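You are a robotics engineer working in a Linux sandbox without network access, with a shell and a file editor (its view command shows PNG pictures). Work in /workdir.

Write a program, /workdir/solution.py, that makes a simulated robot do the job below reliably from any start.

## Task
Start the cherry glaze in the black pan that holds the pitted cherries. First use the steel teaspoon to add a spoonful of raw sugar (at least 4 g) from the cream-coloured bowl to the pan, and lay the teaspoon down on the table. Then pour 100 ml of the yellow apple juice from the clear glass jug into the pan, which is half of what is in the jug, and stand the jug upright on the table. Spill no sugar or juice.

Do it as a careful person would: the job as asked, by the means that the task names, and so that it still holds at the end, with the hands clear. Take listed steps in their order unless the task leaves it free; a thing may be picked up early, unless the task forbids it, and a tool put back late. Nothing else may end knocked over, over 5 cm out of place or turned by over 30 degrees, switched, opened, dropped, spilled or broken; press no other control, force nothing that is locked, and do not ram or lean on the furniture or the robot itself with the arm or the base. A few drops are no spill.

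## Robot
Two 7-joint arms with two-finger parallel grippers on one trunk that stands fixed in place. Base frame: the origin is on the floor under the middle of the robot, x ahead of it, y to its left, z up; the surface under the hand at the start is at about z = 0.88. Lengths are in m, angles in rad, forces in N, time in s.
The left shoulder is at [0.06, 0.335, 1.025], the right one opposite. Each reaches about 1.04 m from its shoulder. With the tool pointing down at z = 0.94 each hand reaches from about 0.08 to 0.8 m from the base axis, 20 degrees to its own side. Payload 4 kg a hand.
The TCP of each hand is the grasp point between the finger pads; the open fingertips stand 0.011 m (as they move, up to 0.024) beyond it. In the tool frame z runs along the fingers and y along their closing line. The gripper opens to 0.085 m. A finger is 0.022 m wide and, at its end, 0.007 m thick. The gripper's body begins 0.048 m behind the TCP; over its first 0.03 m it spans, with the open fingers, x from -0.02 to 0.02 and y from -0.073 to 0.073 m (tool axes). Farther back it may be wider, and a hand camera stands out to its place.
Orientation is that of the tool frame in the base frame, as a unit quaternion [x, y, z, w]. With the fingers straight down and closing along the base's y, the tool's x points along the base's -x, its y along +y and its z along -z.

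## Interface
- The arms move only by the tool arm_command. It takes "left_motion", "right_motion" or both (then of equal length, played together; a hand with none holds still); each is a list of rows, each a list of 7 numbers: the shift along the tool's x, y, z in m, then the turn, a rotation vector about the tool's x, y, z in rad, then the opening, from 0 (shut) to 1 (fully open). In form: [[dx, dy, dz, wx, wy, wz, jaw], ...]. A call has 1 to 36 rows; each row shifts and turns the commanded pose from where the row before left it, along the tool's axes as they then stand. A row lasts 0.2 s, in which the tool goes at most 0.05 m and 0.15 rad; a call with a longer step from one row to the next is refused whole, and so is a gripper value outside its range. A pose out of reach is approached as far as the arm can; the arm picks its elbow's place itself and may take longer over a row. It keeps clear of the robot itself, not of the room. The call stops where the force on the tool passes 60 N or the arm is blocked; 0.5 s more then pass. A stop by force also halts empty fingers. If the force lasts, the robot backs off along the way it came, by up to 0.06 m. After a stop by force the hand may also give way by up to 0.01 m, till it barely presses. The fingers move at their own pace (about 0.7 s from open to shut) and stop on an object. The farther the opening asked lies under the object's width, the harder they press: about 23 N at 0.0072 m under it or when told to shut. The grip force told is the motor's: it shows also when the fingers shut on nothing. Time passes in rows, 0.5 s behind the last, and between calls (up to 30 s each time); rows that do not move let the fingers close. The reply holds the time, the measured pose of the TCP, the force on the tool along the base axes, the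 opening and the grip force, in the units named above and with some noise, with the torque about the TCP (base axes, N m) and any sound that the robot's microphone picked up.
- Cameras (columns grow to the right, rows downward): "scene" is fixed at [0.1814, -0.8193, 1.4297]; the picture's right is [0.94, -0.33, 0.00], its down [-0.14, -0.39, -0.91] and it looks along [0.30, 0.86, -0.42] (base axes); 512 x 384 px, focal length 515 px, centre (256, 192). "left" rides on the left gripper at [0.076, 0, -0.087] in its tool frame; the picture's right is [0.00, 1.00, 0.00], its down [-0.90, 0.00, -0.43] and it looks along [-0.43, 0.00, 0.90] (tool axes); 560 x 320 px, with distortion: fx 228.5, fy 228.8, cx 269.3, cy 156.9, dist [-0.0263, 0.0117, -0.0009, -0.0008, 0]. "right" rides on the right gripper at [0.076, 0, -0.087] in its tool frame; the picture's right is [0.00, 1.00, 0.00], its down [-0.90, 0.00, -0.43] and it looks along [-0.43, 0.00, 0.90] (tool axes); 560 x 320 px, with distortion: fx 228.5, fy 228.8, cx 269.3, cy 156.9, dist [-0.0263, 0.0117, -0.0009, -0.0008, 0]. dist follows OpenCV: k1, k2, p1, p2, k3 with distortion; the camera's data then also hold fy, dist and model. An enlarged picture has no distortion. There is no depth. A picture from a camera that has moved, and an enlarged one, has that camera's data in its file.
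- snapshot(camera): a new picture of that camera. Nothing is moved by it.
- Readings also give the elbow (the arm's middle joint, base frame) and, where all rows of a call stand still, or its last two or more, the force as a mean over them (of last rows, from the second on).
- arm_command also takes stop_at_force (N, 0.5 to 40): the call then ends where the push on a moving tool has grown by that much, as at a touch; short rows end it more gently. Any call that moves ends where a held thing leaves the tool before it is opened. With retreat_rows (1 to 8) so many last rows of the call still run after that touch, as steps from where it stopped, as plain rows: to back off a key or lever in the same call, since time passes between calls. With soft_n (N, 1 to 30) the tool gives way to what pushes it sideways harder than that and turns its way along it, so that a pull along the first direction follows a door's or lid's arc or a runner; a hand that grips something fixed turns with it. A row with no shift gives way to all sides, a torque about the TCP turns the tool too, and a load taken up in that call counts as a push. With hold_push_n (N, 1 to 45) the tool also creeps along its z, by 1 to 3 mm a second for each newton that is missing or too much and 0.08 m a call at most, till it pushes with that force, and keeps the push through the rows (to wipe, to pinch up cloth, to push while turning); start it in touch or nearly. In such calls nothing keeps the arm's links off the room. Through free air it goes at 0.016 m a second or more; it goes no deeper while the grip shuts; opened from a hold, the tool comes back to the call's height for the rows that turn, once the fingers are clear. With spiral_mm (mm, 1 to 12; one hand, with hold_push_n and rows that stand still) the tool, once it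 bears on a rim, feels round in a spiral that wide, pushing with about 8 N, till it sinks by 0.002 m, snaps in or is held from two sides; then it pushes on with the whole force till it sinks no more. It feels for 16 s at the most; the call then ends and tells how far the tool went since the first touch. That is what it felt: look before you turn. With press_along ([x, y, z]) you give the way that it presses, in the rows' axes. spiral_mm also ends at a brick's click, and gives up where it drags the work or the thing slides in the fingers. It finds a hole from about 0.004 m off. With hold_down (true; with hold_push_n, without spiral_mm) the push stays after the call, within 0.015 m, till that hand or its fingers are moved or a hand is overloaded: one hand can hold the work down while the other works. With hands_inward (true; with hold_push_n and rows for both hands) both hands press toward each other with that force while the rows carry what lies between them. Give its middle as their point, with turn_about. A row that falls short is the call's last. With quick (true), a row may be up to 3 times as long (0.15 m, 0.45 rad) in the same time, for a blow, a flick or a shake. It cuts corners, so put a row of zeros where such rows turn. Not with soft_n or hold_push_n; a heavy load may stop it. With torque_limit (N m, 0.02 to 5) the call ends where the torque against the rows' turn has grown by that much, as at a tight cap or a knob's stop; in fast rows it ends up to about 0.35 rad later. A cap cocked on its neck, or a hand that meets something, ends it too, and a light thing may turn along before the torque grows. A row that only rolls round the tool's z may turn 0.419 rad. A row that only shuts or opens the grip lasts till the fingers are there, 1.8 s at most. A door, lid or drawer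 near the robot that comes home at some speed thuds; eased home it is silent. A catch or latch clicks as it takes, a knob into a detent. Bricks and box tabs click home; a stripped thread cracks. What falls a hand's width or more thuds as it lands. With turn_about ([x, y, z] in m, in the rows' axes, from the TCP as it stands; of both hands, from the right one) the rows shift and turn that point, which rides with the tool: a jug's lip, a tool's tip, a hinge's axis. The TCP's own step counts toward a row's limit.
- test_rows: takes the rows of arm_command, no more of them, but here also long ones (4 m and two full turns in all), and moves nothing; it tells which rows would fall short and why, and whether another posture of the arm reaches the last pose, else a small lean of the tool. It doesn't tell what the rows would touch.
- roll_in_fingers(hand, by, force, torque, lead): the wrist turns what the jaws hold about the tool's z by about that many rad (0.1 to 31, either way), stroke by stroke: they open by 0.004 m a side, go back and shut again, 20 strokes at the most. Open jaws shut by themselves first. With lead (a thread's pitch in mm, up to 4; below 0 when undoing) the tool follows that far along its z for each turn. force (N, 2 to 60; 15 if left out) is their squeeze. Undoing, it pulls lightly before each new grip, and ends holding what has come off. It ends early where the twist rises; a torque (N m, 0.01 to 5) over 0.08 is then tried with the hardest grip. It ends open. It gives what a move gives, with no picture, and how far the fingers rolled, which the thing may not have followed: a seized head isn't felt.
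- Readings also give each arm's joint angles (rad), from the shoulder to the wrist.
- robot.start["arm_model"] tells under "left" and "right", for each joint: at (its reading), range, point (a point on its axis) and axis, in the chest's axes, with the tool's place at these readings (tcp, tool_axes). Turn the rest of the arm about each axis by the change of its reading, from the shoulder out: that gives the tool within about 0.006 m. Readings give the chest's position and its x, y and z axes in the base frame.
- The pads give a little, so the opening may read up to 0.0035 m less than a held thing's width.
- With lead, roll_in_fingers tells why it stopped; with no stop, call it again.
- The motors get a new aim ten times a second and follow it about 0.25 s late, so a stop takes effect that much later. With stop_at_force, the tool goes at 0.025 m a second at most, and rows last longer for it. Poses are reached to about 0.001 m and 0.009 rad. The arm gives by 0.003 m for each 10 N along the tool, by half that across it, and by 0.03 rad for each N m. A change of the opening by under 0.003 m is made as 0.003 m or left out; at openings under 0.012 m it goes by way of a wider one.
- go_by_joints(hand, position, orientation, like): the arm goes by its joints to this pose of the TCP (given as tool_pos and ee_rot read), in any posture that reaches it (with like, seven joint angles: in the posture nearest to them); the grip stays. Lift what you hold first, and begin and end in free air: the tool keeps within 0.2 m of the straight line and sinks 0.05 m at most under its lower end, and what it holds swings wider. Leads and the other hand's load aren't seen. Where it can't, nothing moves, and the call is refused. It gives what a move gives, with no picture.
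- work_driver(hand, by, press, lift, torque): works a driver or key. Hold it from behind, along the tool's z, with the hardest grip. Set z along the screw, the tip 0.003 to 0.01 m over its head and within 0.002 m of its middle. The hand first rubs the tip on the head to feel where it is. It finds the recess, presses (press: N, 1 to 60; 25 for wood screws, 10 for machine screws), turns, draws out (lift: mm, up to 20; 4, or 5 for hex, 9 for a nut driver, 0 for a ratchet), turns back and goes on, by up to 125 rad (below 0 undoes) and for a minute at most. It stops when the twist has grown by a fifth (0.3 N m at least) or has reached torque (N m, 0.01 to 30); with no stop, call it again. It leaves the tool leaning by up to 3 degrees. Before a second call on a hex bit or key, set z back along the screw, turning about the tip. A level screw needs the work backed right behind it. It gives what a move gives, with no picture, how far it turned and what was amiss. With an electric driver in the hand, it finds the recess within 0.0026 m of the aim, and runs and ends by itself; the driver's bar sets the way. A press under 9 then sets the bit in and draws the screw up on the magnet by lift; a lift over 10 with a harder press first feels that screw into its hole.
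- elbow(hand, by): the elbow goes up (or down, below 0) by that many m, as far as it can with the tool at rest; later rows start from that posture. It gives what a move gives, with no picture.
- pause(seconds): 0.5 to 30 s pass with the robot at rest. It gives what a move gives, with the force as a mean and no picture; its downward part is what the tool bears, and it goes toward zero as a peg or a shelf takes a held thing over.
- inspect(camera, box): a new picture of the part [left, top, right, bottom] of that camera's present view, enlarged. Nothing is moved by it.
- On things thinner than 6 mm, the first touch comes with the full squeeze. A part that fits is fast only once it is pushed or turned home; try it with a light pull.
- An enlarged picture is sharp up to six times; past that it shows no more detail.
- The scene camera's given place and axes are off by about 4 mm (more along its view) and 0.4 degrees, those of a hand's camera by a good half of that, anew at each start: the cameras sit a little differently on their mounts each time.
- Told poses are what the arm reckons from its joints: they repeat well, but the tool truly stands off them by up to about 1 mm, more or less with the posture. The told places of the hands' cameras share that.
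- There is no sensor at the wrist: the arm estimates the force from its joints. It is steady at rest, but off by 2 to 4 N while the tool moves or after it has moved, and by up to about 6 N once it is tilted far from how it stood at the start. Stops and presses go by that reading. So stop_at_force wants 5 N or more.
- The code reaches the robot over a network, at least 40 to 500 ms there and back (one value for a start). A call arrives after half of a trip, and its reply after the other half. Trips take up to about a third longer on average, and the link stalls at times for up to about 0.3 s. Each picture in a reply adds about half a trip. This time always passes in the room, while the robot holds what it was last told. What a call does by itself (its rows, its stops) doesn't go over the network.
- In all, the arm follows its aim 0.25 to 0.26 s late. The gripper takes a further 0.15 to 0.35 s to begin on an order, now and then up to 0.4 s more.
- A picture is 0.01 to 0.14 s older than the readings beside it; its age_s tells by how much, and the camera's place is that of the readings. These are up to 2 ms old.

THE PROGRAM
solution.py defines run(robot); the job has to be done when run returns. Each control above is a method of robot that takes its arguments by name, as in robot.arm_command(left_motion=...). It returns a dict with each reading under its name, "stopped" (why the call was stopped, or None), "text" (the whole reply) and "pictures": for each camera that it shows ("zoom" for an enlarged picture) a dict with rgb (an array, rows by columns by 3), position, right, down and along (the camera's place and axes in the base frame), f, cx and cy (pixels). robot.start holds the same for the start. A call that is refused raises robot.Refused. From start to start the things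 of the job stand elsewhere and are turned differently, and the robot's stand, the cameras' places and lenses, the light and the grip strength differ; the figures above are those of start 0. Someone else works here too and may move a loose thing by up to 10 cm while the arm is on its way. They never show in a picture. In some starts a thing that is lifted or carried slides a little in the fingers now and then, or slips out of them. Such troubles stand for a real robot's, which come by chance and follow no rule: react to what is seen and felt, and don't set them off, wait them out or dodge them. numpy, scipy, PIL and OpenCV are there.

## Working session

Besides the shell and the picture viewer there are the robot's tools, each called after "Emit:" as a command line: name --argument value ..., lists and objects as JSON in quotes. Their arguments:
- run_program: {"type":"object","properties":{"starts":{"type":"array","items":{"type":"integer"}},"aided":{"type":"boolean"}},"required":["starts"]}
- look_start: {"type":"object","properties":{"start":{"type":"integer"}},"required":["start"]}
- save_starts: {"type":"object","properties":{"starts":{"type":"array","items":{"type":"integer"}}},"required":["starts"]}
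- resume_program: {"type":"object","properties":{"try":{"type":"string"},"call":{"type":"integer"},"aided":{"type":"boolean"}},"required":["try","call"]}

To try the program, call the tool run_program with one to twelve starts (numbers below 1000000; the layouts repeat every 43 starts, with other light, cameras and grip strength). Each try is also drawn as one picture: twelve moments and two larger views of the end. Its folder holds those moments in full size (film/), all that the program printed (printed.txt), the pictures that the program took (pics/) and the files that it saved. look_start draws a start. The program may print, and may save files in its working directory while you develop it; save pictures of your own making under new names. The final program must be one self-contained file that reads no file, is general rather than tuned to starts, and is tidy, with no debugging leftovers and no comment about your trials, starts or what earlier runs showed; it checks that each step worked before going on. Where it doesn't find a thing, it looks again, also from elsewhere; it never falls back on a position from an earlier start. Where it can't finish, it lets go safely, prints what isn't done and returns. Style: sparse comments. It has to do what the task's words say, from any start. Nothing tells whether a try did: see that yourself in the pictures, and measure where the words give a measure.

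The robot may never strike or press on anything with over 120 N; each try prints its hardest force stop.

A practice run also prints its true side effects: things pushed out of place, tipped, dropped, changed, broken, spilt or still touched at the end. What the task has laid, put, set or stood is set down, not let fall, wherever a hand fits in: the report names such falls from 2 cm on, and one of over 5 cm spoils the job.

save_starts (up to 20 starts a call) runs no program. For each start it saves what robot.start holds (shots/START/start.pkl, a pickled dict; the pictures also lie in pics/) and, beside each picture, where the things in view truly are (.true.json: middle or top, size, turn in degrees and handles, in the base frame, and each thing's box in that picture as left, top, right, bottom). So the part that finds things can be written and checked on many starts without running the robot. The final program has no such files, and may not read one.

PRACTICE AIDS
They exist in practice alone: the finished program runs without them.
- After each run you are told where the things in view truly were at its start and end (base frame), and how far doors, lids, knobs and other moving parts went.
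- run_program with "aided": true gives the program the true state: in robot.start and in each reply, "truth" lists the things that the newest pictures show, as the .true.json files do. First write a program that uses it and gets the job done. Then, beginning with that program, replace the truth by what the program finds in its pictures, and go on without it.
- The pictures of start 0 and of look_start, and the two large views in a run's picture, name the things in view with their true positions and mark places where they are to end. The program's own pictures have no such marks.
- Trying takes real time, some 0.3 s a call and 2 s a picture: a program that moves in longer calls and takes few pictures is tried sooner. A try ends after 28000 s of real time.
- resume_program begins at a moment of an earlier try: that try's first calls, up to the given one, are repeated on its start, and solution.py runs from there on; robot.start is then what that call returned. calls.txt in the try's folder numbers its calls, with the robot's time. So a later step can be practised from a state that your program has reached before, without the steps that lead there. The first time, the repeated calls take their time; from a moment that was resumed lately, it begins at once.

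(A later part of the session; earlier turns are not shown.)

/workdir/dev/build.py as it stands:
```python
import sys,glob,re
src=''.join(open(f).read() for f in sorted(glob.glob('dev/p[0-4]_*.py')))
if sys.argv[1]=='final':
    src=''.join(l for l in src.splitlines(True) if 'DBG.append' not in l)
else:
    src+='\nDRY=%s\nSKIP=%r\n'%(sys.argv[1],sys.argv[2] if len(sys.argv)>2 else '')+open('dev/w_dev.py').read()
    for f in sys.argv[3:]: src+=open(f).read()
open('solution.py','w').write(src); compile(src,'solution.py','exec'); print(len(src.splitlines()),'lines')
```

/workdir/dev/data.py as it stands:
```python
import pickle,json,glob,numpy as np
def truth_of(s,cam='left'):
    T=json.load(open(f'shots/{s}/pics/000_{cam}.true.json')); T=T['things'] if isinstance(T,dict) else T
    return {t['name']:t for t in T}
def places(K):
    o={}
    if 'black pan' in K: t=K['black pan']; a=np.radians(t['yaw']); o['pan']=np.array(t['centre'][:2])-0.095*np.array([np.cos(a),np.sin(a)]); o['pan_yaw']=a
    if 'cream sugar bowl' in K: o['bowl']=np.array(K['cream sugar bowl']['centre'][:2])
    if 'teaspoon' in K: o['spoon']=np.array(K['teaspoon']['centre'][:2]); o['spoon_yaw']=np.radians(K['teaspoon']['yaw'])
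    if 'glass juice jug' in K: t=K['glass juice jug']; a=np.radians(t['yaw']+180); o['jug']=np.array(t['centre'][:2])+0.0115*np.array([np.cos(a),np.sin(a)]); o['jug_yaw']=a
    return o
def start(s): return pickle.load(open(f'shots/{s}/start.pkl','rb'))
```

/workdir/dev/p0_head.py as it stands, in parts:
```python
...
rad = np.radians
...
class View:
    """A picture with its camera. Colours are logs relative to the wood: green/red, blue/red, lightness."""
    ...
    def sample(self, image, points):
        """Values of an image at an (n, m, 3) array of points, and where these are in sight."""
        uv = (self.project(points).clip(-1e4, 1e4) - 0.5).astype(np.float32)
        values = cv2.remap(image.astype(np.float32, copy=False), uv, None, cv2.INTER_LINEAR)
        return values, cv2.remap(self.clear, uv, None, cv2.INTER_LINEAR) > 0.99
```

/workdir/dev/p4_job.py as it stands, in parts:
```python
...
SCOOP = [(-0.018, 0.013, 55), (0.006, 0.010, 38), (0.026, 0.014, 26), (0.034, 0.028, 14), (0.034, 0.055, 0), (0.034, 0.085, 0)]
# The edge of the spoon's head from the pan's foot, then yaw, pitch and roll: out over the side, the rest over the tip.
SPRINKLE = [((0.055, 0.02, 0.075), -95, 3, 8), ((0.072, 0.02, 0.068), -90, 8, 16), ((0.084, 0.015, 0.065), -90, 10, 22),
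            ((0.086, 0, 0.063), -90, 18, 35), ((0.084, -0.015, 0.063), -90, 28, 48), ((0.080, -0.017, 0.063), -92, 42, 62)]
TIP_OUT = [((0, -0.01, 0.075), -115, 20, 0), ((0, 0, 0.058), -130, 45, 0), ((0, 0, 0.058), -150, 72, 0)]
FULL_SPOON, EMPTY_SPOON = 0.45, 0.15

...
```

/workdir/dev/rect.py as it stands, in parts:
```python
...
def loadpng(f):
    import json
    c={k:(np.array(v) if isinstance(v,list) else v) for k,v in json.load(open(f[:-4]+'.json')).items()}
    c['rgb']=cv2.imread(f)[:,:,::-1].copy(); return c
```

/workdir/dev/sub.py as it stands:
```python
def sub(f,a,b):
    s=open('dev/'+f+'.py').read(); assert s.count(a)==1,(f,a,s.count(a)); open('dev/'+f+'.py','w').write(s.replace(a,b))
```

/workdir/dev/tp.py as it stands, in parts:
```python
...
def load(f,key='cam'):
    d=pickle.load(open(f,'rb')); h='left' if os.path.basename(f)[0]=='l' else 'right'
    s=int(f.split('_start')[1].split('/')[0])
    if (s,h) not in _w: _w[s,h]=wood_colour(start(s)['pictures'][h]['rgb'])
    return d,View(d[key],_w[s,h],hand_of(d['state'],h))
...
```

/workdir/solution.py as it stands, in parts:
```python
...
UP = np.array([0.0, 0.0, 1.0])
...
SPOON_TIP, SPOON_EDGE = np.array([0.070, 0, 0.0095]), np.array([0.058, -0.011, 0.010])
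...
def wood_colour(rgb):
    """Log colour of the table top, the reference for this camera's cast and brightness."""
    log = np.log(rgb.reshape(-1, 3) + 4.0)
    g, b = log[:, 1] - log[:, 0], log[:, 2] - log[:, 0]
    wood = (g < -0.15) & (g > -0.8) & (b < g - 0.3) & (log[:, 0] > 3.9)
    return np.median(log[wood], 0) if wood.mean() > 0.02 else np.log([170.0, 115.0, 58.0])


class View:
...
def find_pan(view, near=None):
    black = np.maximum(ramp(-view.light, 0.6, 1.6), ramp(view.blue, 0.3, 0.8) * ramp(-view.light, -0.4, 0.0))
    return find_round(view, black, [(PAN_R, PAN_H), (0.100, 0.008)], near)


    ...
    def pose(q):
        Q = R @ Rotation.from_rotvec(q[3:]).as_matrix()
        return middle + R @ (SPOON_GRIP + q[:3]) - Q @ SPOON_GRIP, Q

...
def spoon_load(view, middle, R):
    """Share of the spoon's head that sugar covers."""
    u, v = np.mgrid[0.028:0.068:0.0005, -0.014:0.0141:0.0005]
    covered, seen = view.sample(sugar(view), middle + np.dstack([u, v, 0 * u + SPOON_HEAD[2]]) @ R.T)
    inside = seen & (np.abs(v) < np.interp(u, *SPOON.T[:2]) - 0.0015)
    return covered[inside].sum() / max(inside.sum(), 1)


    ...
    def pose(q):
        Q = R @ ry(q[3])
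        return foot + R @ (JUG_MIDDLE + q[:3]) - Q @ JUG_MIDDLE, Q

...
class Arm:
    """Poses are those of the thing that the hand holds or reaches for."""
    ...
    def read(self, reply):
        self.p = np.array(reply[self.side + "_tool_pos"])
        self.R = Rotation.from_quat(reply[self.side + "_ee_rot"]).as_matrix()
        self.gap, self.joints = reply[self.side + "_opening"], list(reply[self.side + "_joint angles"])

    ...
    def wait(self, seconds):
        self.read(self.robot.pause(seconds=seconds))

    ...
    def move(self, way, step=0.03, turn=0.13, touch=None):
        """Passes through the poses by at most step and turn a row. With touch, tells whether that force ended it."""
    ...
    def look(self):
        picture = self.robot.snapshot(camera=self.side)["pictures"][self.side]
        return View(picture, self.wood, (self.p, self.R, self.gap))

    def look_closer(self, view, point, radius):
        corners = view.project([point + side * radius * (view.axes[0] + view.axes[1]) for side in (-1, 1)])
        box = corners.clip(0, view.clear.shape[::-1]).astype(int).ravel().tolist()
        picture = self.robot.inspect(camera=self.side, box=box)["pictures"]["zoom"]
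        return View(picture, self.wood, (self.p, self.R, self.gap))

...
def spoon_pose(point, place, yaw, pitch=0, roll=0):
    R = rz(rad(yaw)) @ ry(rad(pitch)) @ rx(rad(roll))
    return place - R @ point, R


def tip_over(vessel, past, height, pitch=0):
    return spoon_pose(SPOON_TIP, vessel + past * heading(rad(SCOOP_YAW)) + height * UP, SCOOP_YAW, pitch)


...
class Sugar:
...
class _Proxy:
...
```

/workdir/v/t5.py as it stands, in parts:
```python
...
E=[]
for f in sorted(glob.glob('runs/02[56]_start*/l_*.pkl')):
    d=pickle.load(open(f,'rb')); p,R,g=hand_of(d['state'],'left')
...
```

View /workdir/v/a.png

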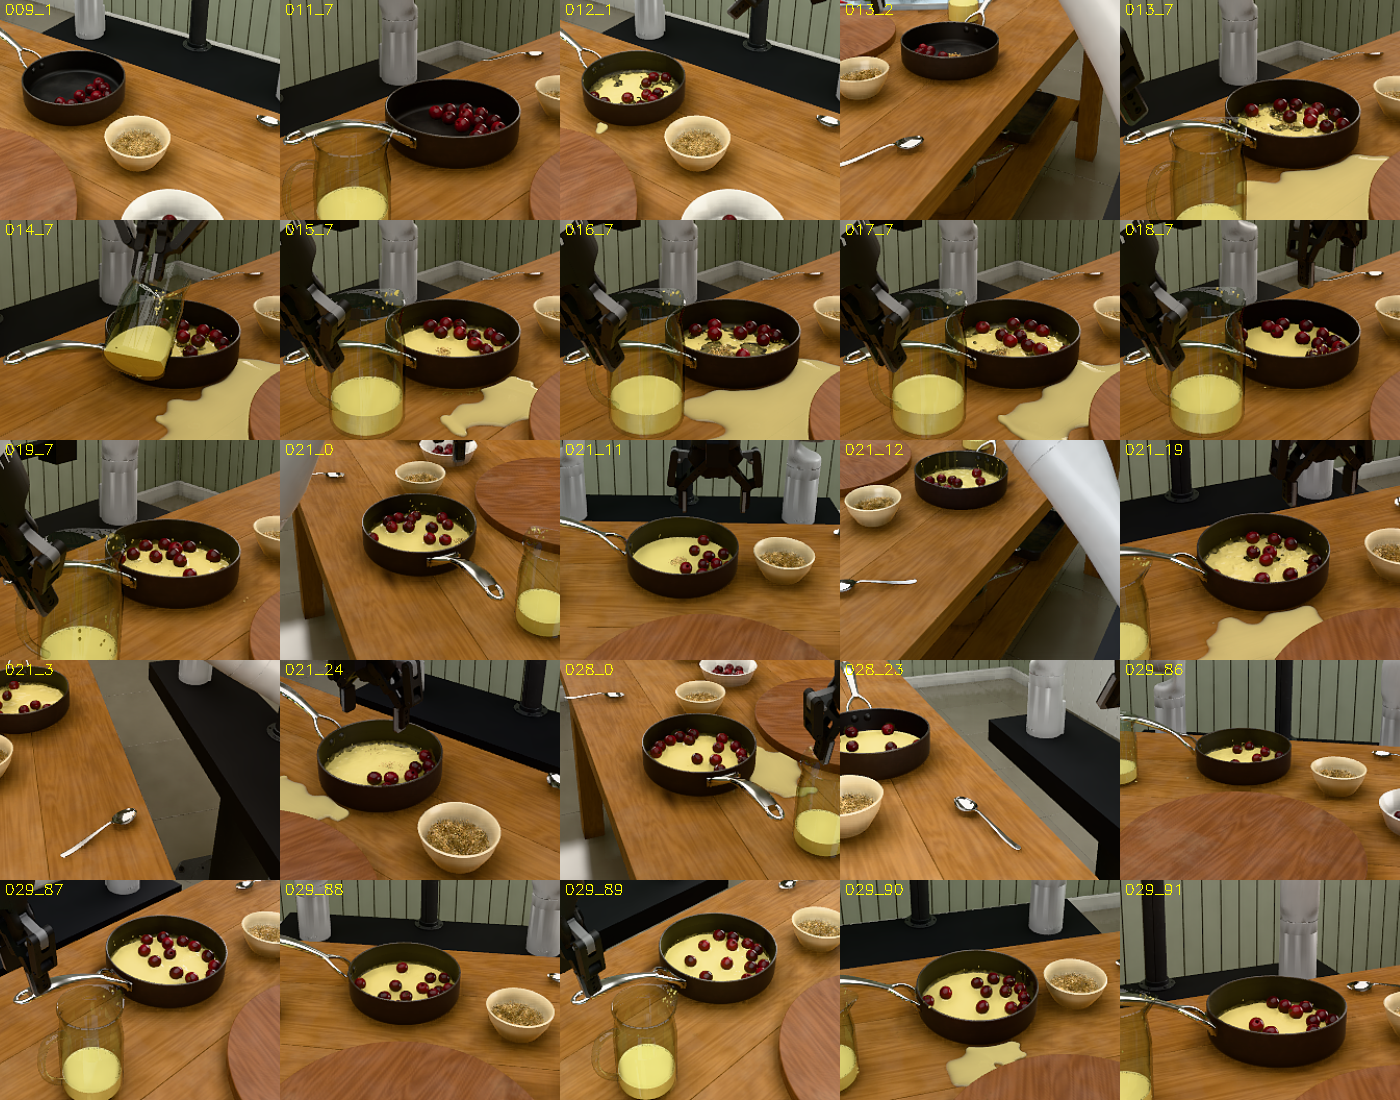

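```bash
cd /workdir && cut -c1-110 runs/029_start90/calls.txt | sed -n 28,52p; cat dev/var1.txt | head -30; sed -n 1,60p dev/e14.py
```

```text
28 47.0 s arm_command
29 47.1 s snapshot
30 47.4 s snapshot
31 55.3 s arm_command
32 58.4 s arm_command
33 59.5 s pause
34 63.1 s arm_command
35 63.2 s snapshot
36 67.4 s arm_command
37 68.8 s arm_command
38 69.9 s pause
39 74.6 s arm_command
40 76.2 s arm_command
41 78.1 s arm_command
42 81.1 s arm_command
43 81.3 s snapshot
44 83.5 s arm_command
45 85.1 s arm_command
46 85.3 s snapshot
47 87.5 s arm_command
48 87.7 s snapshot
49 87.9 s inspect
50 89.0 s arm_command
51 92.3 s arm_command
52 92.5 s snapshot
(lambda c,n,w,f,M,F:{0:('B',*c,M),22:('B',*n,M),41:('B',*w,F),19:('B',*c,F),12:('B',*n,F),3:('B',*w,M),28:('B',*f,F),36:('N',*n,M),11:('N',*n,F),13:('N',*f,F),27:('N',*w,F),24:('N',*c,F)})(((0.02,-0.035),120),((-0.05,-0.035),160),((-0.05,0.0),145),((0.005,0.06),140),0.01,0.03)
def run(robot):
    b=Bot(robot); h='left'; p,R=b.pose(h); print(p)
    tip=p+R@[0.088,0,0.03]
    Q=rz(D(-105))@ry(D(70))@rz(D(105))
    t=np.array([0.45,0.32,0.97]); b.go(h,t+(p-tip),R,step=0.012)
    t[2]=0.905; b.go(h,t+Q@(p-tip),Q@R,step=0.02,turn=0.08); robot.pause(seconds=1)
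    b.go(h,t+(p-tip)+[0,0,0.08],R); robot.snapshot(camera=h)
```

```bash
cd /workdir && cat > dev/spr.py <<'EOF'
import sys,pickle,numpy as np,subprocess
exec(open('dev/tp.py').read())
f,var=sys.argv[1],sys.argv[2]
d=pickle.load(open('runs/'+f+'.pkl','rb')); o,R=d['poses']['left']; st=d['state']
p=np.array(st['left_tool_pos']); T=Rotation.from_quat(st['left_ee_rot']).as_matrix()
open('/tmp/x.py','w').write(f'''
SPRINKLE = {var}
def run(robot):
    P=_Proxy(robot); P.start=dict(robot.start); 
    P.start['pictures']={{'left':P.snapshot(camera='left')['pictures']['left']}}
    a=Arm(P,'left',36); a.wood=np.array({list(map(float,wood_colour(loadpng('runs/'+f.split('/')[0]+'/pics/000_left.png')['rgb'])))}) if 0 else a.wood
    a.jaw=0; a.hold=(np.array({(R.T@(p-o)).tolist()}),np.array({(R.T@T).tolist()}))
    s=Sugar(a,a); pan=find_pan(a.look())
    a.move([spoon_pose(SPOON_EDGE, pan + place, *angles) for place, *angles in SPRINKLE], step=0.005, turn=0.04)
    a.wait(0.5); middle,R=a.pose()
    a.move([(middle + 0.015 * UP, R), tip_over(pan+[0.035,0,0], 0.0, 0.085)], turn=0.1)
    v=a.look(); print(spoon_load(v,*a.pose())); a.look_closer(v,pan+[0.075,0,0.005],0.06)
''')
subprocess.run('python3 dev/build.py 0 "" /tmp/x.py',shell=True)
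EOF
cat dev/tp.py; ls runs/029_start90/pics | head -5; sed -i 's/; a.wood=np.array.*$//' dev/spr.py
python3 dev/spr.py 029_start90/l_010 "[((0.055, 0.02, 0.075), -95, 3, 8), ((0.076, 0.015, 0.068), -90, 8, 16), ((0.089, 0.010, 0.065), -90, 10, 22), ((0.090, 0.003, 0.063), -90, 18, 35), ((0.090, -0.003, 0.063), -90, 28, 48), ((0.088, -0.003, 0.063), -92, 42, 62)]"; tail -14 solution.py
```

```text
import glob,time,sys,os
exec(open('dev/data.py').read()); DBG=[]
for f in sorted(glob.glob('dev/p[0-2]_*.py')): exec(open(f).read())
np.set_printoptions(precision=1,suppress=True,linewidth=170)
def hand_of(st,h): return np.array(st[h+'_tool_pos']),Rotation.from_quat(st[h+'_ee_rot']).as_matrix(),st[h+'_opening']
_w={}
def load(f,key='cam'):
    d=pickle.load(open(f,'rb')); h='left' if os.path.basename(f)[0]=='l' else 'right'
    s=int(f.split('_start')[1].split('/')[0])
    if (s,h) not in _w: _w[s,h]=wood_colour(start(s)['pictures'][h]['rgb'])
    return d,View(d[key],_w[s,h],hand_of(d['state'],h))
def sview(s,h):
    S=start(s); c=S['pictures'][h]
    return View(c,wood_colour(c['rgb']),None if h=='scene' else hand_of(S,h))
def tr(s):
    K={}
    for c in ('scene','left','right'): K.update(truth_of(s,c))
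    return places(K)
def rep(name,items,fn,key,yaw=False):
    E=[];bad=[];Q=[];t0=time.process_time()
    for tag,v,T,near in items:
        DBG.clear(); r=fn(v,near); q=DBG[-1] if DBG else (0,0)
        if r is None: bad.append((tag,'none',q)); continue
        p=r[0] if yaw else r; e=list((p[:2]-T[key])*1000)+([np.degrees(wrap(r[1]-T[key+'_yaw']))] if yaw else [])
        if np.abs(e).max()>20: bad.append((tag,np.round(e).tolist(),q))
        else: E.append(e); Q.append(q)
    E=np.array(E); Q=np.array(Q)
    print(name,'n',len(E),*(('mean',E.mean(0),'sd',E.std(0),'max',np.abs(E).max(0),'qmin',Q.min(0).tolist(),'qmed',np.median(Q,0).round(2).tolist()) if len(E) else ()),'t %.2f'%((time.process_time()-t0)/max(1,len(E)+len(bad))),'BAD',len(bad),bad[:6])
def runs(pat,key=None,k='cam'):
    for f in sorted(glob.glob('runs/'+pat+'.pkl')):
        d,v=load(f,k); T=places(d['known']); yield f[5:-4].replace('start',''),v,T,(None if key is None else T[key]+[0.04,-0.03])
def shots(h,n=60):
    for s in range(n): yield s,sview(s,h),tr(s),None
000_left.json
000_left.png
000_right.json
000_right.png
000_scene.json
1025 lines
    _run(P); _say('end'); print('t', _S['t'])
    if not DRY: side('b')

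SPRINKLE = [((0.055, 0.02, 0.075), -95, 3, 8), ((0.076, 0.015, 0.068), -90, 8, 16), ((0.089, 0.010, 0.065), -90, 10, 22), ((0.090, 0.003, 0.063), -90, 18, 35), ((0.090, -0.003, 0.063), -90, 28, 48), ((0.088, -0.003, 0.063), -92, 42, 62)]
def run(robot):
    P=_Proxy(robot); P.start=dict(robot.start); 
    P.start['pictures']={'left':P.snapshot(camera='left')['pictures']['left']}
    a=Arm(P,'left',36)
    a.jaw=0; a.hold=(np.array([-0.026046155062186327, -2.9239064809384226e-06, 0.026873260455470723]),np.array([[0.9848077530122076, 6.014148359591803e-17, 0.17364817766693028], [-3.749465199888499e-17, -0.9999999999999996, -8.737825601033062e-18], [0.17364817766693022, 2.9764674905005886e-18, -0.9848077530122078]]))
    s=Sugar(a,a); pan=find_pan(a.look())
    a.move([spoon_pose(SPOON_EDGE, pan + place, *angles) for place, *angles in SPRINKLE], step=0.005, turn=0.04)
    a.wait(0.5); middle,R=a.pose()
    a.move([(middle + 0.015 * UP, R), tip_over(pan+[0.035,0,0], 0.0, 0.085)], turn=0.1)
    v=a.look(); print(spoon_load(v,*a.pose())); a.look_closer(v,pan+[0.075,0,0.005],0.06)
```

Emit:
resume_program --try "029_start90" --call 30 --aided true

```text
start 90: the program ran to its end; ended at 64 s after 8 calls; force stops 0; side effects: teaspoon is still touched; picture: runs/030_start90/film.png
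truly, at the start (base frame, m): teaspoon middle [0.495, 0.364, 0.887], turned 169.0 degrees; cream sugar bowl middle [0.549, 0.175, 0.905], turned -180.0 degrees; black pan middle [0.53, -0.095, 0.933], turned -90.0 degrees; wooden table top [0.65, 0.05, 0.88], turned -90.0 degrees; glass juice jug middle [0.63, -0.263, 0.948], turned -90.0 degrees; pitted cherry middle [0.487, 0.043, 0.895], turned -30.0 degrees; pitted cherry middle [0.505, 0.064, 0.895], turned 32.0 degrees; pitted cherry middle [0.477, 0.021, 0.895], turned -2.0 degrees; pitted cherry middle [0.531, 0.071, 0.895], turned -51.0 degrees; pitted cherry middle [0.519, 0.048, 0.895], turned -103.0 degrees; pitted cherry middle [0.505, 0.022, 0.895], turned -78.0 degrees; pitted cherry middle [0.544, 0.046, 0.895], turned 180.0 degrees; pitted cherry middle [0.563, 0.063, 0.895], turned -143.0 degrees; pitted cherry middle [0.536, 0.019, 0.896], turned -159.0 degrees; pitted cherry middle [0.568, 0.024, 0.895], turned 127.0 degrees; pitted cherry middle [0.583, 0.048, 0.895], turned 102.0 degrees
truly, at the end (base frame, m): teaspoon middle [0.583, 0.068, 0.965], turned -105.0 degrees; cream sugar bowl middle [0.547, 0.171, 0.905], turned 178.0 degrees; black pan middle [0.53, -0.095, 0.933], turned -90.0 degrees; wooden table top [0.65, 0.05, 0.88], turned -90.0 degrees; glass juice jug middle [0.63, -0.263, 0.948], turned -90.0 degrees; pitted cherry middle [0.563, 0.063, 0.895], turned -143.0 degrees; pitted cherry middle [0.583, 0.048, 0.895], turned 102.0 degrees; pitted cherry middle [0.531, 0.071, 0.895], turned -51.0 degrees; pitted cherry middle [0.544, 0.046, 0.895], turned 180.0 degrees; pitted cherry middle [0.593, 0.022, 0.895], turned 50.0 degrees; pitted cherry middle [0.568, 0.024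, 0.895], turned 127.0 degrees; pitted cherry middle [0.519, 0.048, 0.895], turned -103.0 degrees; pitted cherry middle [0.505, 0.064, 0.895], turned 32.0 degrees; pitted cherry middle [0.577, 0.003, 0.895], turned 81.0 degrees; pitted cherry middle [0.536, 0.019, 0.896], turned -159.0 degrees; pitted cherry middle [0.6, -0.004, 0.895], turned 153.0 degrees
0.10893587062989753
```

```bash
cd /workdir; cat > v/t13.py <<'EOF'
exec(open('dev/tp.py').read())
import sys
ims=[]
for f in sys.argv[1:]:
    if '/' not in f: f=sorted(glob.glob('runs/'+f+'/l_*.pkl'))[-1][5:-4]
    d=pickle.load(open('runs/'+f+'.pkl','rb')); c=d['cam']; P=places(d['known'])['pan']; v=View(c,[0,0,0])
    y,x=np.mgrid[0.06:-0.06:-0.0003,0.025:0.135:0.0003]
    pts=np.dstack([x+P[0],y+P[1],0*x+0.886]); im=np.dstack([v.sample(c['rgb'][...,i],pts)[0] for i in (2,1,0)]).astype(np.uint8)
    o=(int(-0.025/0.0003),200)
    for r in (0.08,0.09): cv2.circle(im,o,int(r/0.0003),(255,128,0),1)
    for a in (-20,5): cv2.line(im,o,(int(o[0]+400*np.cos(rad(a))),int(o[1]-400*np.sin(rad(a)))),(255,128,0),1)
    cv2.putText(im,f.replace('start',''),(4,14),0,0.5,(0,255,255),1); ims.append(im)
n=min(4,len(ims))
while len(ims)%n: ims.append(ims[0]*0)
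cv2.imwrite('v/a.png',np.vstack([np.hstack(ims[i:i+n]) for i in range(0,len(ims),n)]))
EOF
python3 v/t13.py 029_start90/l_011 030_start90
```

```text
(no output)
```

View /workdir/v/a.png

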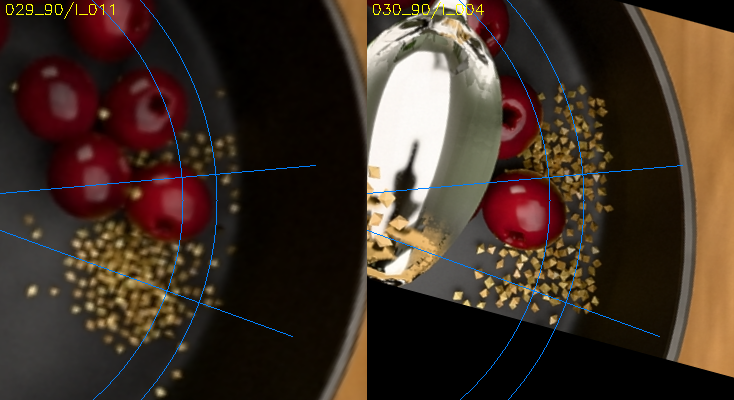

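```bash
cd /workdir && for r in 012_start1 013_start7 014_start7 015_start7 016_start7 017_start7 018_start7 019_start7; do echo "== $r"; awk '/^def run/{p=1} p' runs/$r/solution.py | grep -nE 'lip|LIP|pour|yaw' | cut -c1-230 | head -8; done; ls runs/016_start7 runs/021_start24 | tr '\n' ' '
```

```text
== 012_start1
5:    RJ=rz(D(j['yaw']+180)); J=np.array([*j['centre'][:2],Z0])+RJ@[0.014,0,0]
9:    def bylip(l,psi,th):
10:        R=rz(D(psi))@ry(D(th)); return tool(np.array(l)-R@LIP,R)
31:    b.go(h,*bylip(L+[0.01,-0.03,0.15],psi,35),step=0.01,turn=0.05); obs('p35')
33:        b.go(h,*bylip(L+[0,0,z],psi,th),step=0.005,turn=0.02 if th>50 else 0.04); 
36:    b.go(h,*bylip(L+[0,0,0.12],psi,50),step=0.01,turn=0.08)
37:    b.go(h,*bylip(L+[0.01,-0.03,0.15],psi,35),step=0.01,turn=0.05)
== 013_start7
12:        t=known['black pan']; a=D(t['yaw']); return np.array([t['centre'][0]-0.095*np.cos(a),t['centre'][1]-0.095*np.sin(a),Z0])
14:    def yaw_of(h): R=b.pose(h)[1]; return np.arctan2(-R[0,1]*-1,-R[1,1]*1)
27:        sp=known['teaspoon']; S=np.array([*sp['centre'][:2],Z0]); RS=rz(D(sp['yaw'])); Rg=RS@ry(-LEAN)@FL
48:    def tool_for(tip,yaw,pitch,roll=0):
49:        Rs=rz(D(yaw))@ry(D(pitch))@rx(D(roll)); o=np.array(tip)-Rs@TIP; Rt=Rs@Rts.T
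78:    def bylip(l,psi,th):
79:        R=rz(D(psi))@ry(D(th)); return tool(np.array(l)-R@LIP,R)
81:        j=known['glass juice jug']; RJ=rz(D(j['yaw']+180)); return np.array([*j['centre'][:2],Z0])+RJ@[0.014,0,0],RJ
== 014_start7
7:    def bylip(l,psi,th):
8:        R=rz(D(psi))@ry(D(th)); return tool(np.array(l)-R@LIP,R)
14:        rep=b.play(h,b.rows(h,[bylip(L+[0,0,np.interp(th,[66,77],[0.098,0.088])],psi,th)],step=0.008,turn=0.008)); print(th,rep['time_s']); obs()
17:    b.play(h,b.rows(h,[bylip(L+[0,0,0.098],psi,66),bylip(L+[0,0,0.115],psi,55)],step=0.01,turn=0.06)); obs()
== 015_start7
7:    def bylip(l,psi,th):
8:        R=rz(D(psi))@ry(D(th)); return tool(np.array(l)-R@LIP,R)
15:    b.play(h,b.rows(h,[bylip(L+[0.01,-0.03,0.16],psi,40),bylip(L+[0,0,ZS[0]+0.022],psi,55),bylip(L+[0,0,ZS[0]],psi,66)],step=0.008,turn=0.05))
17:        rep=b.play(h,b.rows(h,[bylip(L+[0,0,np.interp(th,[66,78],ZS)],psi,th)],step=0.008,turn=RATE)); obs()
19:    b.play(h,b.rows(h,[bylip(L+[0,0,ZS[0]],psi,66),bylip(L+[0,0,ZS[0]+0.022],psi,55)],step=0.01,turn=0.06)); obs()
20:    b.play(h,b.rows(h,[bylip(L+[0.01,-0.03,0.16],psi,35),tool(P+[0.10,-0.25,0.06],rz(D(95)))],step=0.01,turn=0.05)); obs()
== 016_start7
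7:    def bylip(l,psi,th):
8:        R=rz(D(psi))@ry(D(th)); return tool(np.array(l)-R@LIP,R)
15:    b.play(h,b.rows(h,[bylip(L+[0.01,-0.03,0.16],psi,40),bylip(L+[0,0,ZS[0]+0.022],psi,55),bylip(L+[0,0,ZS[0]],psi,66)],step=0.008,turn=0.05))
17:        rep=b.play(h,b.rows(h,[bylip(L+[0,0,np.interp(th,[66,78],ZS)],psi,th)],step=0.008,turn=RATE)); obs()
19:    b.play(h,b.rows(h,[bylip(L+[0,0,ZS[0]],psi,66),bylip(L+[0,0,ZS[0]+0.022],psi,55)],step=0.01,turn=0.06)); obs()
20:    b.play(h,b.rows(h,[bylip(L+[0.01,-0.03,0.16],psi,35),tool(P+[0.10,-0.25,0.06],rz(D(95)))],step=0.01,turn=0.05)); obs()
== 017_start7
7:    def bylip(l,psi,th):
8:        R=rz(D(psi))@ry(D(th)); return tool(np.array(l)-R@LIP,R)
15:    b.play(h,b.rows(h,[bylip(L+[0.01,-0.03,0.16],psi,40),bylip(L+[0,0,ZS[0]+0.022],psi,55),bylip(L+[0,0,ZS[0]],psi,66)],step=0.008,turn=0.05))
17:        rep=b.play(h,b.rows(h,[bylip(L+[0,0,np.interp(th,[66,78],ZS)],psi,th)],step=0.008,turn=RATE)); obs()
19:    b.play(h,b.rows(h,[bylip(L+[0,0,ZS[0]],psi,66),bylip(L+[0,0,ZS[0]+0.022],psi,55)],step=0.01,turn=0.06)); obs()
20:    b.play(h,b.rows(h,[bylip(L+[0.01,-0.03,0.16],psi,35),tool(P+[0.10,-0.25,0.06],rz(D(95)))],step=0.01,turn=0.05)); obs()
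== 018_start7
14:        az=np.arctan2(c[1],c[0]); R=rz(np.clip(az,-0.2,1.0))@DOWN
22:    RJ=rz(D(j['yaw']+180)); J=np.array([*j['centre'][:2],Z0])+RJ@[0.014,0,0]
26:    def bylip(l,psi,th):
27:        R=rz(D(psi))@ry(D(th)); return tool(np.array(l)-R@LIP,R)
32:    b.go(h,*bylip(P+[0.03,-0.065,0.15],115,35),step=0.01,turn=0.05); print('ready',b.last['time_s'])
37:    b.play(h,b.rows(h,[bylip(L+[0,0,ZS[0]+0.022],psi,55),bylip(L+[0,0,ZS[0]],psi,66)],step=0.008,turn=0.05))
39:        rep=b.play(h,b.rows(h,[bylip(L+[0,0,np.interp(th,[66,78],ZS)],psi,th)],step=0.008,turn=RATE)); obs()
41:    b.play(h,b.rows(h,[bylip(L+[0,0,ZS[0]],psi,66),bylip(L+[0,0,ZS[0]+0.022],psi,55)],step=0.01,turn=0.06)); obs()
== 019_start7
6:    def tool_for(tip,yaw,pitch,roll=0):
7:        Rs=rz(D(yaw))@ry(D(pitch))@rx(D(roll)); o=np.array(tip)-Rs@TIP; Rt=Rs@Rts.T
20:    def bylip(l,psi,th):
21:        R=rz(D(psi))@ry(D(th)); return tool(np.array(l)-R@LIP,R)
26:    b.go(h,*bylip(P+[0.03,-0.065,0.15],115,35),step=0.01,turn=0.05); print('ready',b.last['time_s'])
31:    b.play(h,b.rows(h,[bylip(L+[0,0,ZS[0]+0.022],psi,55),bylip(L+[0,0,ZS[0]],psi,66)],step=0.008,turn=0.05))
33:        rep=b.play(h,b.rows(h,[bylip(L+[0,0,np.interp(th,[66,78],ZS)],psi,th)],step=0.008,turn=RATE)); obs()
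35:    b.play(h,b.rows(h,[bylip(L+[0,0,ZS[0]],psi,66),bylip(L+[0,0,ZS[0]+0.022],psi,55)],step=0.01,turn=0.06)); obs()
runs/016_start7: calls.txt film film.png pics printed.txt solution.py  runs/021_start24: calls.txt film film.png l_back.pkl l_bowl_hi.pkl l_bowl_lo.pkl l_bowl_mid.pkl l_dump.pkl l_empty.pkl l_end.pkl l_full.pkl l_held.pkl l_laid.pkl l_lev0.pkl l_lev1.pkl l_p74.pkl l_pan.pkl l_pan1.pkl l_pour.pkl l_spoon_hi0.pkl l_spoon_lo0.pkl l_survey.pkl l_t40.pkl l_watch.pkl log.txt pics printed.txt r_end.pkl r_gripped.pkl r_jug_hi0.pkl r_jug_lo0.pkl r_lev0.pkl r_lev1.pkl r_p74.pkl r_p78.pkl r_park.pkl r_pour.pkl r_survey.pkl r_t40.pkl r_t62.pkl solution.py 
```

```bash
cd /workdir && for r in 012_start1 013_start7 014_start7 015_start7 016_start7 017_start7 018_start7 019_start7; do echo "== $r"; awk '/^def run/{p=1} p' runs/$r/solution.py | grep -E 'L ?=|psi ?=|RATE ?=' | cut -c1-200 | head -3; done; tail -n 14 runs/016_start7/printed.txt | cut -c1-260; tail -n 10 runs/017_start7/printed.txt | cut -c1-260; tail -n 10 runs/015_start7/printed.txt | cut -c1-260
```

```text
== 012_start1
    psi=115
    L=P+[0.02,-0.035,0]
== 013_start7
    psi=115; P=panc(); L=P+[0.02,-0.035,0]
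        if np.linalg.norm(panc()-P)>0.003: print('PAN MOVED',panc()-P); P=panc(); L=P+[0.02,-0.035,0]
== 014_start7
    psi=115; L=P+[0.02,-0.035,0]
== 015_start7
    psi=PSI; L=P+OFF
PSI=115; OFF=[0.055,-0.01,0]; ZS=(0.098,0.088); STEPS=(72,74,76,77.5); RATE=0.008
== 016_start7
    psi=PSI; L=P+OFF
PSI=130; OFF=[0.035,-0.06,0]; ZS=(0.098,0.085); STEPS=(69,71,73,75,77); RATE=0.002
== 017_start7
    psi=PSI; L=P+OFF
PSI=120; OFF=[0.083,-0.008,0]; ZS=(0.098,0.088); STEPS=(71,73,75,77); RATE=0.008
== 018_start7
    psi=PSI; L=P+OFF
PSI=115; OFF=[0.04,-0.01,0]; ZS=(0.098,0.088); STEPS=(72,74,76,77.5); RATE=0.008
== 019_start7
    psi=PSI; L=P+OFF
PSI=115; OFF=[0.02,-0.035,0]; ZS=(0.098,0.088); STEPS=(73,77.5); RATE=0.008
107.7 [(-8, 71), (3, 47), (19, 66), (32, 46), (42, 71), (62, 71), (72, 19), (73, 48), (102, 49), (138, 33), (158, 57)]
111.9 [(-16, 54), (0, 79), (20, 78), (24, 52), (42, 71), (62, 71), (68, 19), (71, 47), (102, 49), (138, 33), (158, 57)]
116.1 [(-16, 41), (0, 79), (2, 22), (14, 60), (16, 85), (37, 85), (63, 24), (90, 60), (113, 27), (126, 50), (172, 36)]
120.8 [(-53, 52), (-26, 59), (-14, 32), (0, 79), (16, 85), (37, 85), (45, 50), (78, 15), (91, 57), (133, 49), (167, 57)]
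125.5 [(-30, 76), (-16, 58), (0, 79), (12, 60), (16, 85), (37, 21), (37, 85), (90, 72), (109, 48), (151, 29), (177, 81)]
129.4 [(-39, 78), (-19, 75), (0, 79), (16, 85), (37, 85), (53, 73), (72, 52), (74, 83), (99, 47), (174, 51), (177, 81)]
131.8 [(-40, 82), (-19, 84), (0, 79), (16, 85), (37, 85), (41, 43), (74, 83), (78, 38), (116, 52), (174, 52), (177, 81)]
137.8 [(-40, 82), (-19, 84), (0, 79)]
144.6 [(-40, 82), (-19, 84), (0, 79)]
151.4 [(-40, 82), (-19, 84), (-13, 29), (0, 79)]
105.2 [(-2, 78), (0, 54), (14, 78), (31, 45), (39, 70), (62, 71), (72, 19), (74, 47), (89, 71), (102, 49), (138, 33)]
107.0 [(-21, 65), (-4, 81), (3, 38), (11, 86), (37, 84), (53, 75), (60, 30), (74, 59), (94, 77), (95, 42), (133, 36)]
108.8 [(-33, 32), (-20, 53), (-4, 81), (11, 86), (23, 9), (37, 84), (49, 57), (73, 48), (94, 58), (96, 25), (114, 47)]
110.8 [(-49, 59), (-20, 58), (-4, 81), (0, 24), (11, 86), (37, 84), (50, 55), (88, 78), (93, 35), (104, 55), (147, 26)]
114.5 [(-53, 84), (-31, 74), (-4, 81), (11, 86), (37, 84), (53, 25), (80, 63), (92, 44), (93, 83), (112, 61), (135, 42)]
117.2 [(-53, 84), (-4, 81), (-3, 53), (11, 86), (37, 84), (48, 38), (86, 32), (89, 58), (93, 83), (136, 21), (146, 68)]
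123.4 [(-53, 84), (-37, 54), (-4, 81)]
130.2 [(-53, 84), (-30, 49), (-4, 81)]
137.0 [(-53, 84), (-4, 81)]
105.0 [(-35, 58), (-5, 71), (21, 73), (37, 49), (44, 75), (61, 69), (62, 23), (71, 47), (87, 70), (100, 49), (138, 33)]
107.0 [(-27, 68), (0, 82), (39, 85), (44, 58), (49, 9), (50, 36), (65, 80), (84, 54), (128, 46), (149, 25), (158, 56)]
108.8 [(-38, 54), (0, 82), (29, 65), (39, 85), (50, 63), (58, 39), (65, 80), (78, 56), (84, 10), (102, 55), (146, 31)]
110.4 [(-47, 76), (0, 82), (39, 85), (43, 64), (49, 39), (57, 16), (65, 80), (82, 82), (83, 55), (150, 61), (157, 34)]
114.2 [(-45, 86), (0, 82), (39, 61), (39, 85), (60, 26), (65, 80), (82, 82), (90, 47), (105, 65), (121, 79), (135, 43)]
116.6 [(-45, 86), (0, 82), (39, 85), (43, 57), (65, 80), (77, 59), (82, 82), (102, 37), (109, 61), (151, 47), (157, 80)]
122.6 [(-45, 86), (0, 82)]
129.4 [(-45, 86), (0, 82)]
136.2 [(-45, 86), (0, 82)]
```

```bash
cd /workdir && sed -i 's/tip_over(pan+\[0.035,0,0\], 0.0, 0.085)/tip_over(pan+[0.02,0,0], 0.02, 0.085)/' dev/spr.py && python3 dev/spr.py 029_start90/l_010 "[((0.055, 0.0, 0.075), -95, 3, 8), ((0.078, -0.010, 0.068), -90, 7, 15), ((0.090, -0.012, 0.065), -90, 10, 22), ((0.090, -0.003, 0.063), -90, 18, 35), ((0.090, 0.007, 0.063), -90, 28, 48), ((0.089, 0.009, 0.063), -92, 44, 62)]"
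```

```text
1025 lines
```

Emit:
resume_program --try "029_start90" --call 30 --aided true

```text
start 90: the program ran to its end; ended at 64 s after 8 calls; force stops 0; side effects: teaspoon is still touched; picture: runs/031_start90/film.png
truly, at the start (base frame, m): teaspoon middle [0.495, 0.364, 0.887], turned 169.0 degrees; cream sugar bowl middle [0.549, 0.175, 0.905], turned -180.0 degrees; black pan middle [0.53, -0.095, 0.933], turned -90.0 degrees; wooden table top [0.65, 0.05, 0.88], turned -90.0 degrees; glass juice jug middle [0.63, -0.263, 0.948], turned -90.0 degrees; pitted cherry middle [0.487, 0.043, 0.895], turned -30.0 degrees; pitted cherry middle [0.505, 0.064, 0.895], turned 32.0 degrees; pitted cherry middle [0.477, 0.021, 0.895], turned -2.0 degrees; pitted cherry middle [0.531, 0.071, 0.895], turned -51.0 degrees; pitted cherry middle [0.519, 0.048, 0.895], turned -103.0 degrees; pitted cherry middle [0.505, 0.022, 0.895], turned -78.0 degrees; pitted cherry middle [0.544, 0.046, 0.895], turned 180.0 degrees; pitted cherry middle [0.563, 0.063, 0.895], turned -143.0 degrees; pitted cherry middle [0.536, 0.019, 0.896], turned -159.0 degrees; pitted cherry middle [0.568, 0.024, 0.895], turned 127.0 degrees; pitted cherry middle [0.583, 0.048, 0.895], turned 102.0 degrees
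truly, at the end (base frame, m): teaspoon middle [0.563, 0.05, 0.965], turned -105.0 degrees; cream sugar bowl middle [0.547, 0.171, 0.905], turned 178.0 degrees; black pan middle [0.53, -0.095, 0.933], turned -90.0 degrees; wooden table top [0.65, 0.05, 0.88], turned -90.0 degrees; glass juice jug middle [0.63, -0.263, 0.948], turned -90.0 degrees; pitted cherry middle [0.563, 0.063, 0.895], turned -143.0 degrees; pitted cherry middle [0.583, 0.048, 0.895], turned 102.0 degrees; pitted cherry middle [0.531, 0.071, 0.895], turned -51.0 degrees; pitted cherry middle [0.544, 0.046, 0.895], turned 180.0 degrees; pitted cherry middle [0.568, 0.024, 0.895], turned 127.0 degrees; pitted cherry middle [0.519, 0.048, 0.895], turned -103.0 degrees; pitted cherry middle [0.593, 0.022, 0.895], turned 50.0 degrees; pitted cherry middle [0.505, 0.064, 0.895], turned 32.0 degrees; pitted cherry middle [0.536, 0.019, 0.896], turned -159.0 degrees; pitted cherry middle [0.577, 0.003, 0.895], turned 81.0 degrees; pitted cherry middle [0.505, 0.022, 0.895], turned -78.0 degrees
0.034159379238245934
```

```bash
cd /workdir; python3 v/t13.py 029_start90/l_011 030_start90 031_start90
```

```text
(no output)
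```

View /workdir/v/a.png

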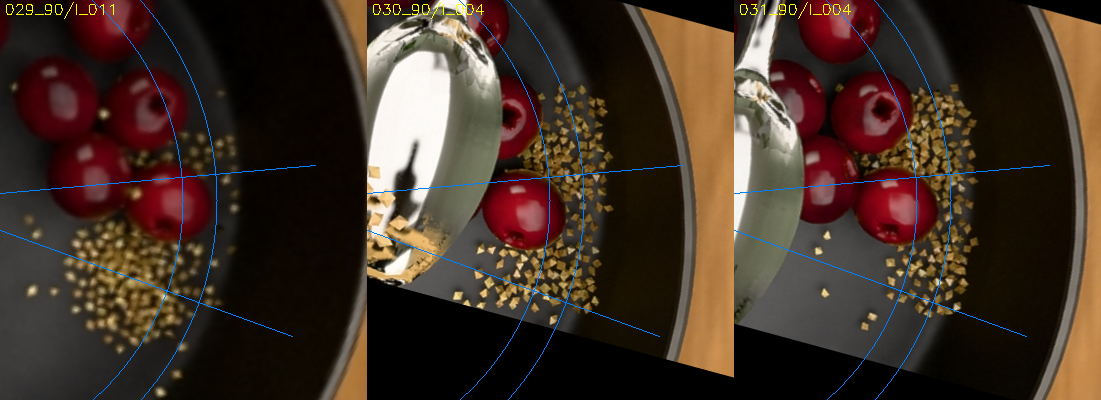

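```bash
cd /workdir && cat > /tmp/e.py <<'EOF'
exec(open('dev/sub.py').read())
s=open('dev/p4_job.py').read()
a=s.index('# The edge of the spoon'); b=s.index('TIP_OUT =')
s=s[:a]+'''# The edge of the spoon's head from the pan's foot, then yaw, pitch and roll: out over the side, the rest over the tip.
# The sugar is banked against the far wall, so that the juice cannot wash a cherry against it there.
SPRINKLE = [((0.055, 0, 0.075), -95, 3, 8), ((0.078, -0.010, 0.068), -90, 7, 15), ((0.090, -0.012, 0.065), -90, 10, 22),
            ((0.090, -0.003, 0.063), -90, 18, 35), ((0.090, 0.007, 0.063), -90, 28, 48), ((0.089, 0.009, 0.063), -92, 44, 62)]
'''+s[b:]
open('dev/p4_job.py','w').write(s)
EOF
python3 /tmp/e.py; ls runs/029_start89/film runs/029_start89/pics | grep png | tr '\n' ' '; cut -c1-100 runs/029_start89/calls.txt | sed -n 10,36p | tr '\n' ';'; python3 - <<'EOF'
import cv2,pickle,numpy as np,glob
ims=[]
for n in ['l_005','l_006','l_007','l_012']:
    d=pickle.load(open(f'/workdir/runs/029_start89/{n}.pkl','rb')); im=d['cam']['rgb'][:,:,::-1][60:320,130:430]; im=cv2.resize(im,None,fx=1.2,fy=1.2); ims.append(im); print(n,d['state']['left_opening'],d['known']['teaspoon'])
fs=sorted(glob.glob('/workdir/runs/029_start89/film/*.png'))
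row=np.hstack([cv2.resize(cv2.imread(f),(480,300)) for f in fs[2:5]])
cv2.imwrite('/workdir/v/a.png',np.vstack([np.hstack(ims),row]))
EOF
```

```text
00_0s.png 01_12s.png 02_32s.png 03_50s.png 04_70s.png 05_93s.png 06_112s.png 07_137s.png 08_162s.png 09_181s.png 10_216s.png 11_234s.png 000_left.png 000_right.png 000_scene.png 001_scene.png 002_zoom.png 007_left.png 009_left.png 012_left.png 022_left.png 026_left.png 042_left.png 045_left.png 048_left.png 050_left.png 060_left.png 065_left.png 072_left.png 075_left.png 076_left.png 083_left.png 094_left.png 097_left.png 100_right.png 102_right.png 103_zoom.png 107_right.png 108_left.png 113_right.png 117_right.png 121_right.png 122_left.png 126_right.png 131_right.png 134_right.png 147_right.png 154_right.png 156_scene.png 157_zoom.png 10 12.1 s snapshot;11 13.9 s arm_command;12 15.3 s pause;13 18.9 s arm_command;14 19.9 s arm_command;15 21.7 s arm_command;16 23.1 s arm_command;17 25.3 s arm_command;18 25.6 s snapshot;19 27.4 s arm_command;20 32.3 s arm_command;21 32.6 s snapshot;22 34.6 s arm_command;23 36.1 s arm_command;24 44.2 s arm_command;25 45.4 s arm_command;26 48.6 s arm_command;27 50.2 s arm_command;28 51.5 s pause;29 56.0 s arm_command;30 57.8 s arm_command;31 59.8 s arm_command;32 63.0 s arm_command;33 63.4 s snapshot;34 65.0 s arm_command;35 66.0 s arm_command;36 66.3 s snapshot;l_005 0.0429 {'name': 'teaspoon', 'centre': [0.486, 0.335, 0.887], 'size': [0.14, 0.029, 0.014], 'yaw': -156.0, 'tilt': 0, 'foot_top_z': [0.88, 0.894], 'handles': [[0.504, 0.343, 0.887]]}
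l_006 0.0083 {'name': 'teaspoon', 'centre': [0.497, 0.332, 0.894], 'size': [0.14, 0.029, 0.014], 'yaw': -107.0, 'tilt': 8, 'foot_top_z': [0.878, 0.911], 'handles': [[0.503, 0.351, 0.897]]}
l_007 0.0083 {'name': 'teaspoon', 'centre': [0.672, 0.181, 0.958], 'size': [0.14, 0.029, 0.014], 'yaw': -106.0, 'tilt': 8, 'foot_top_z': [0.941, 0.975], 'handles': [[0.677, 0.199, 0.96]]}
l_012 0.0083 {'name': 'teaspoon', 'centre': [0.499, 0.331, 0.9], 'size': [0.14, 0.029, 0.014], 'yaw': -106.0, 'tilt': 2, 'foot_top_z': [0.891, 0.908], 'handles': [[0.504, 0.35, 0.899]]}
```

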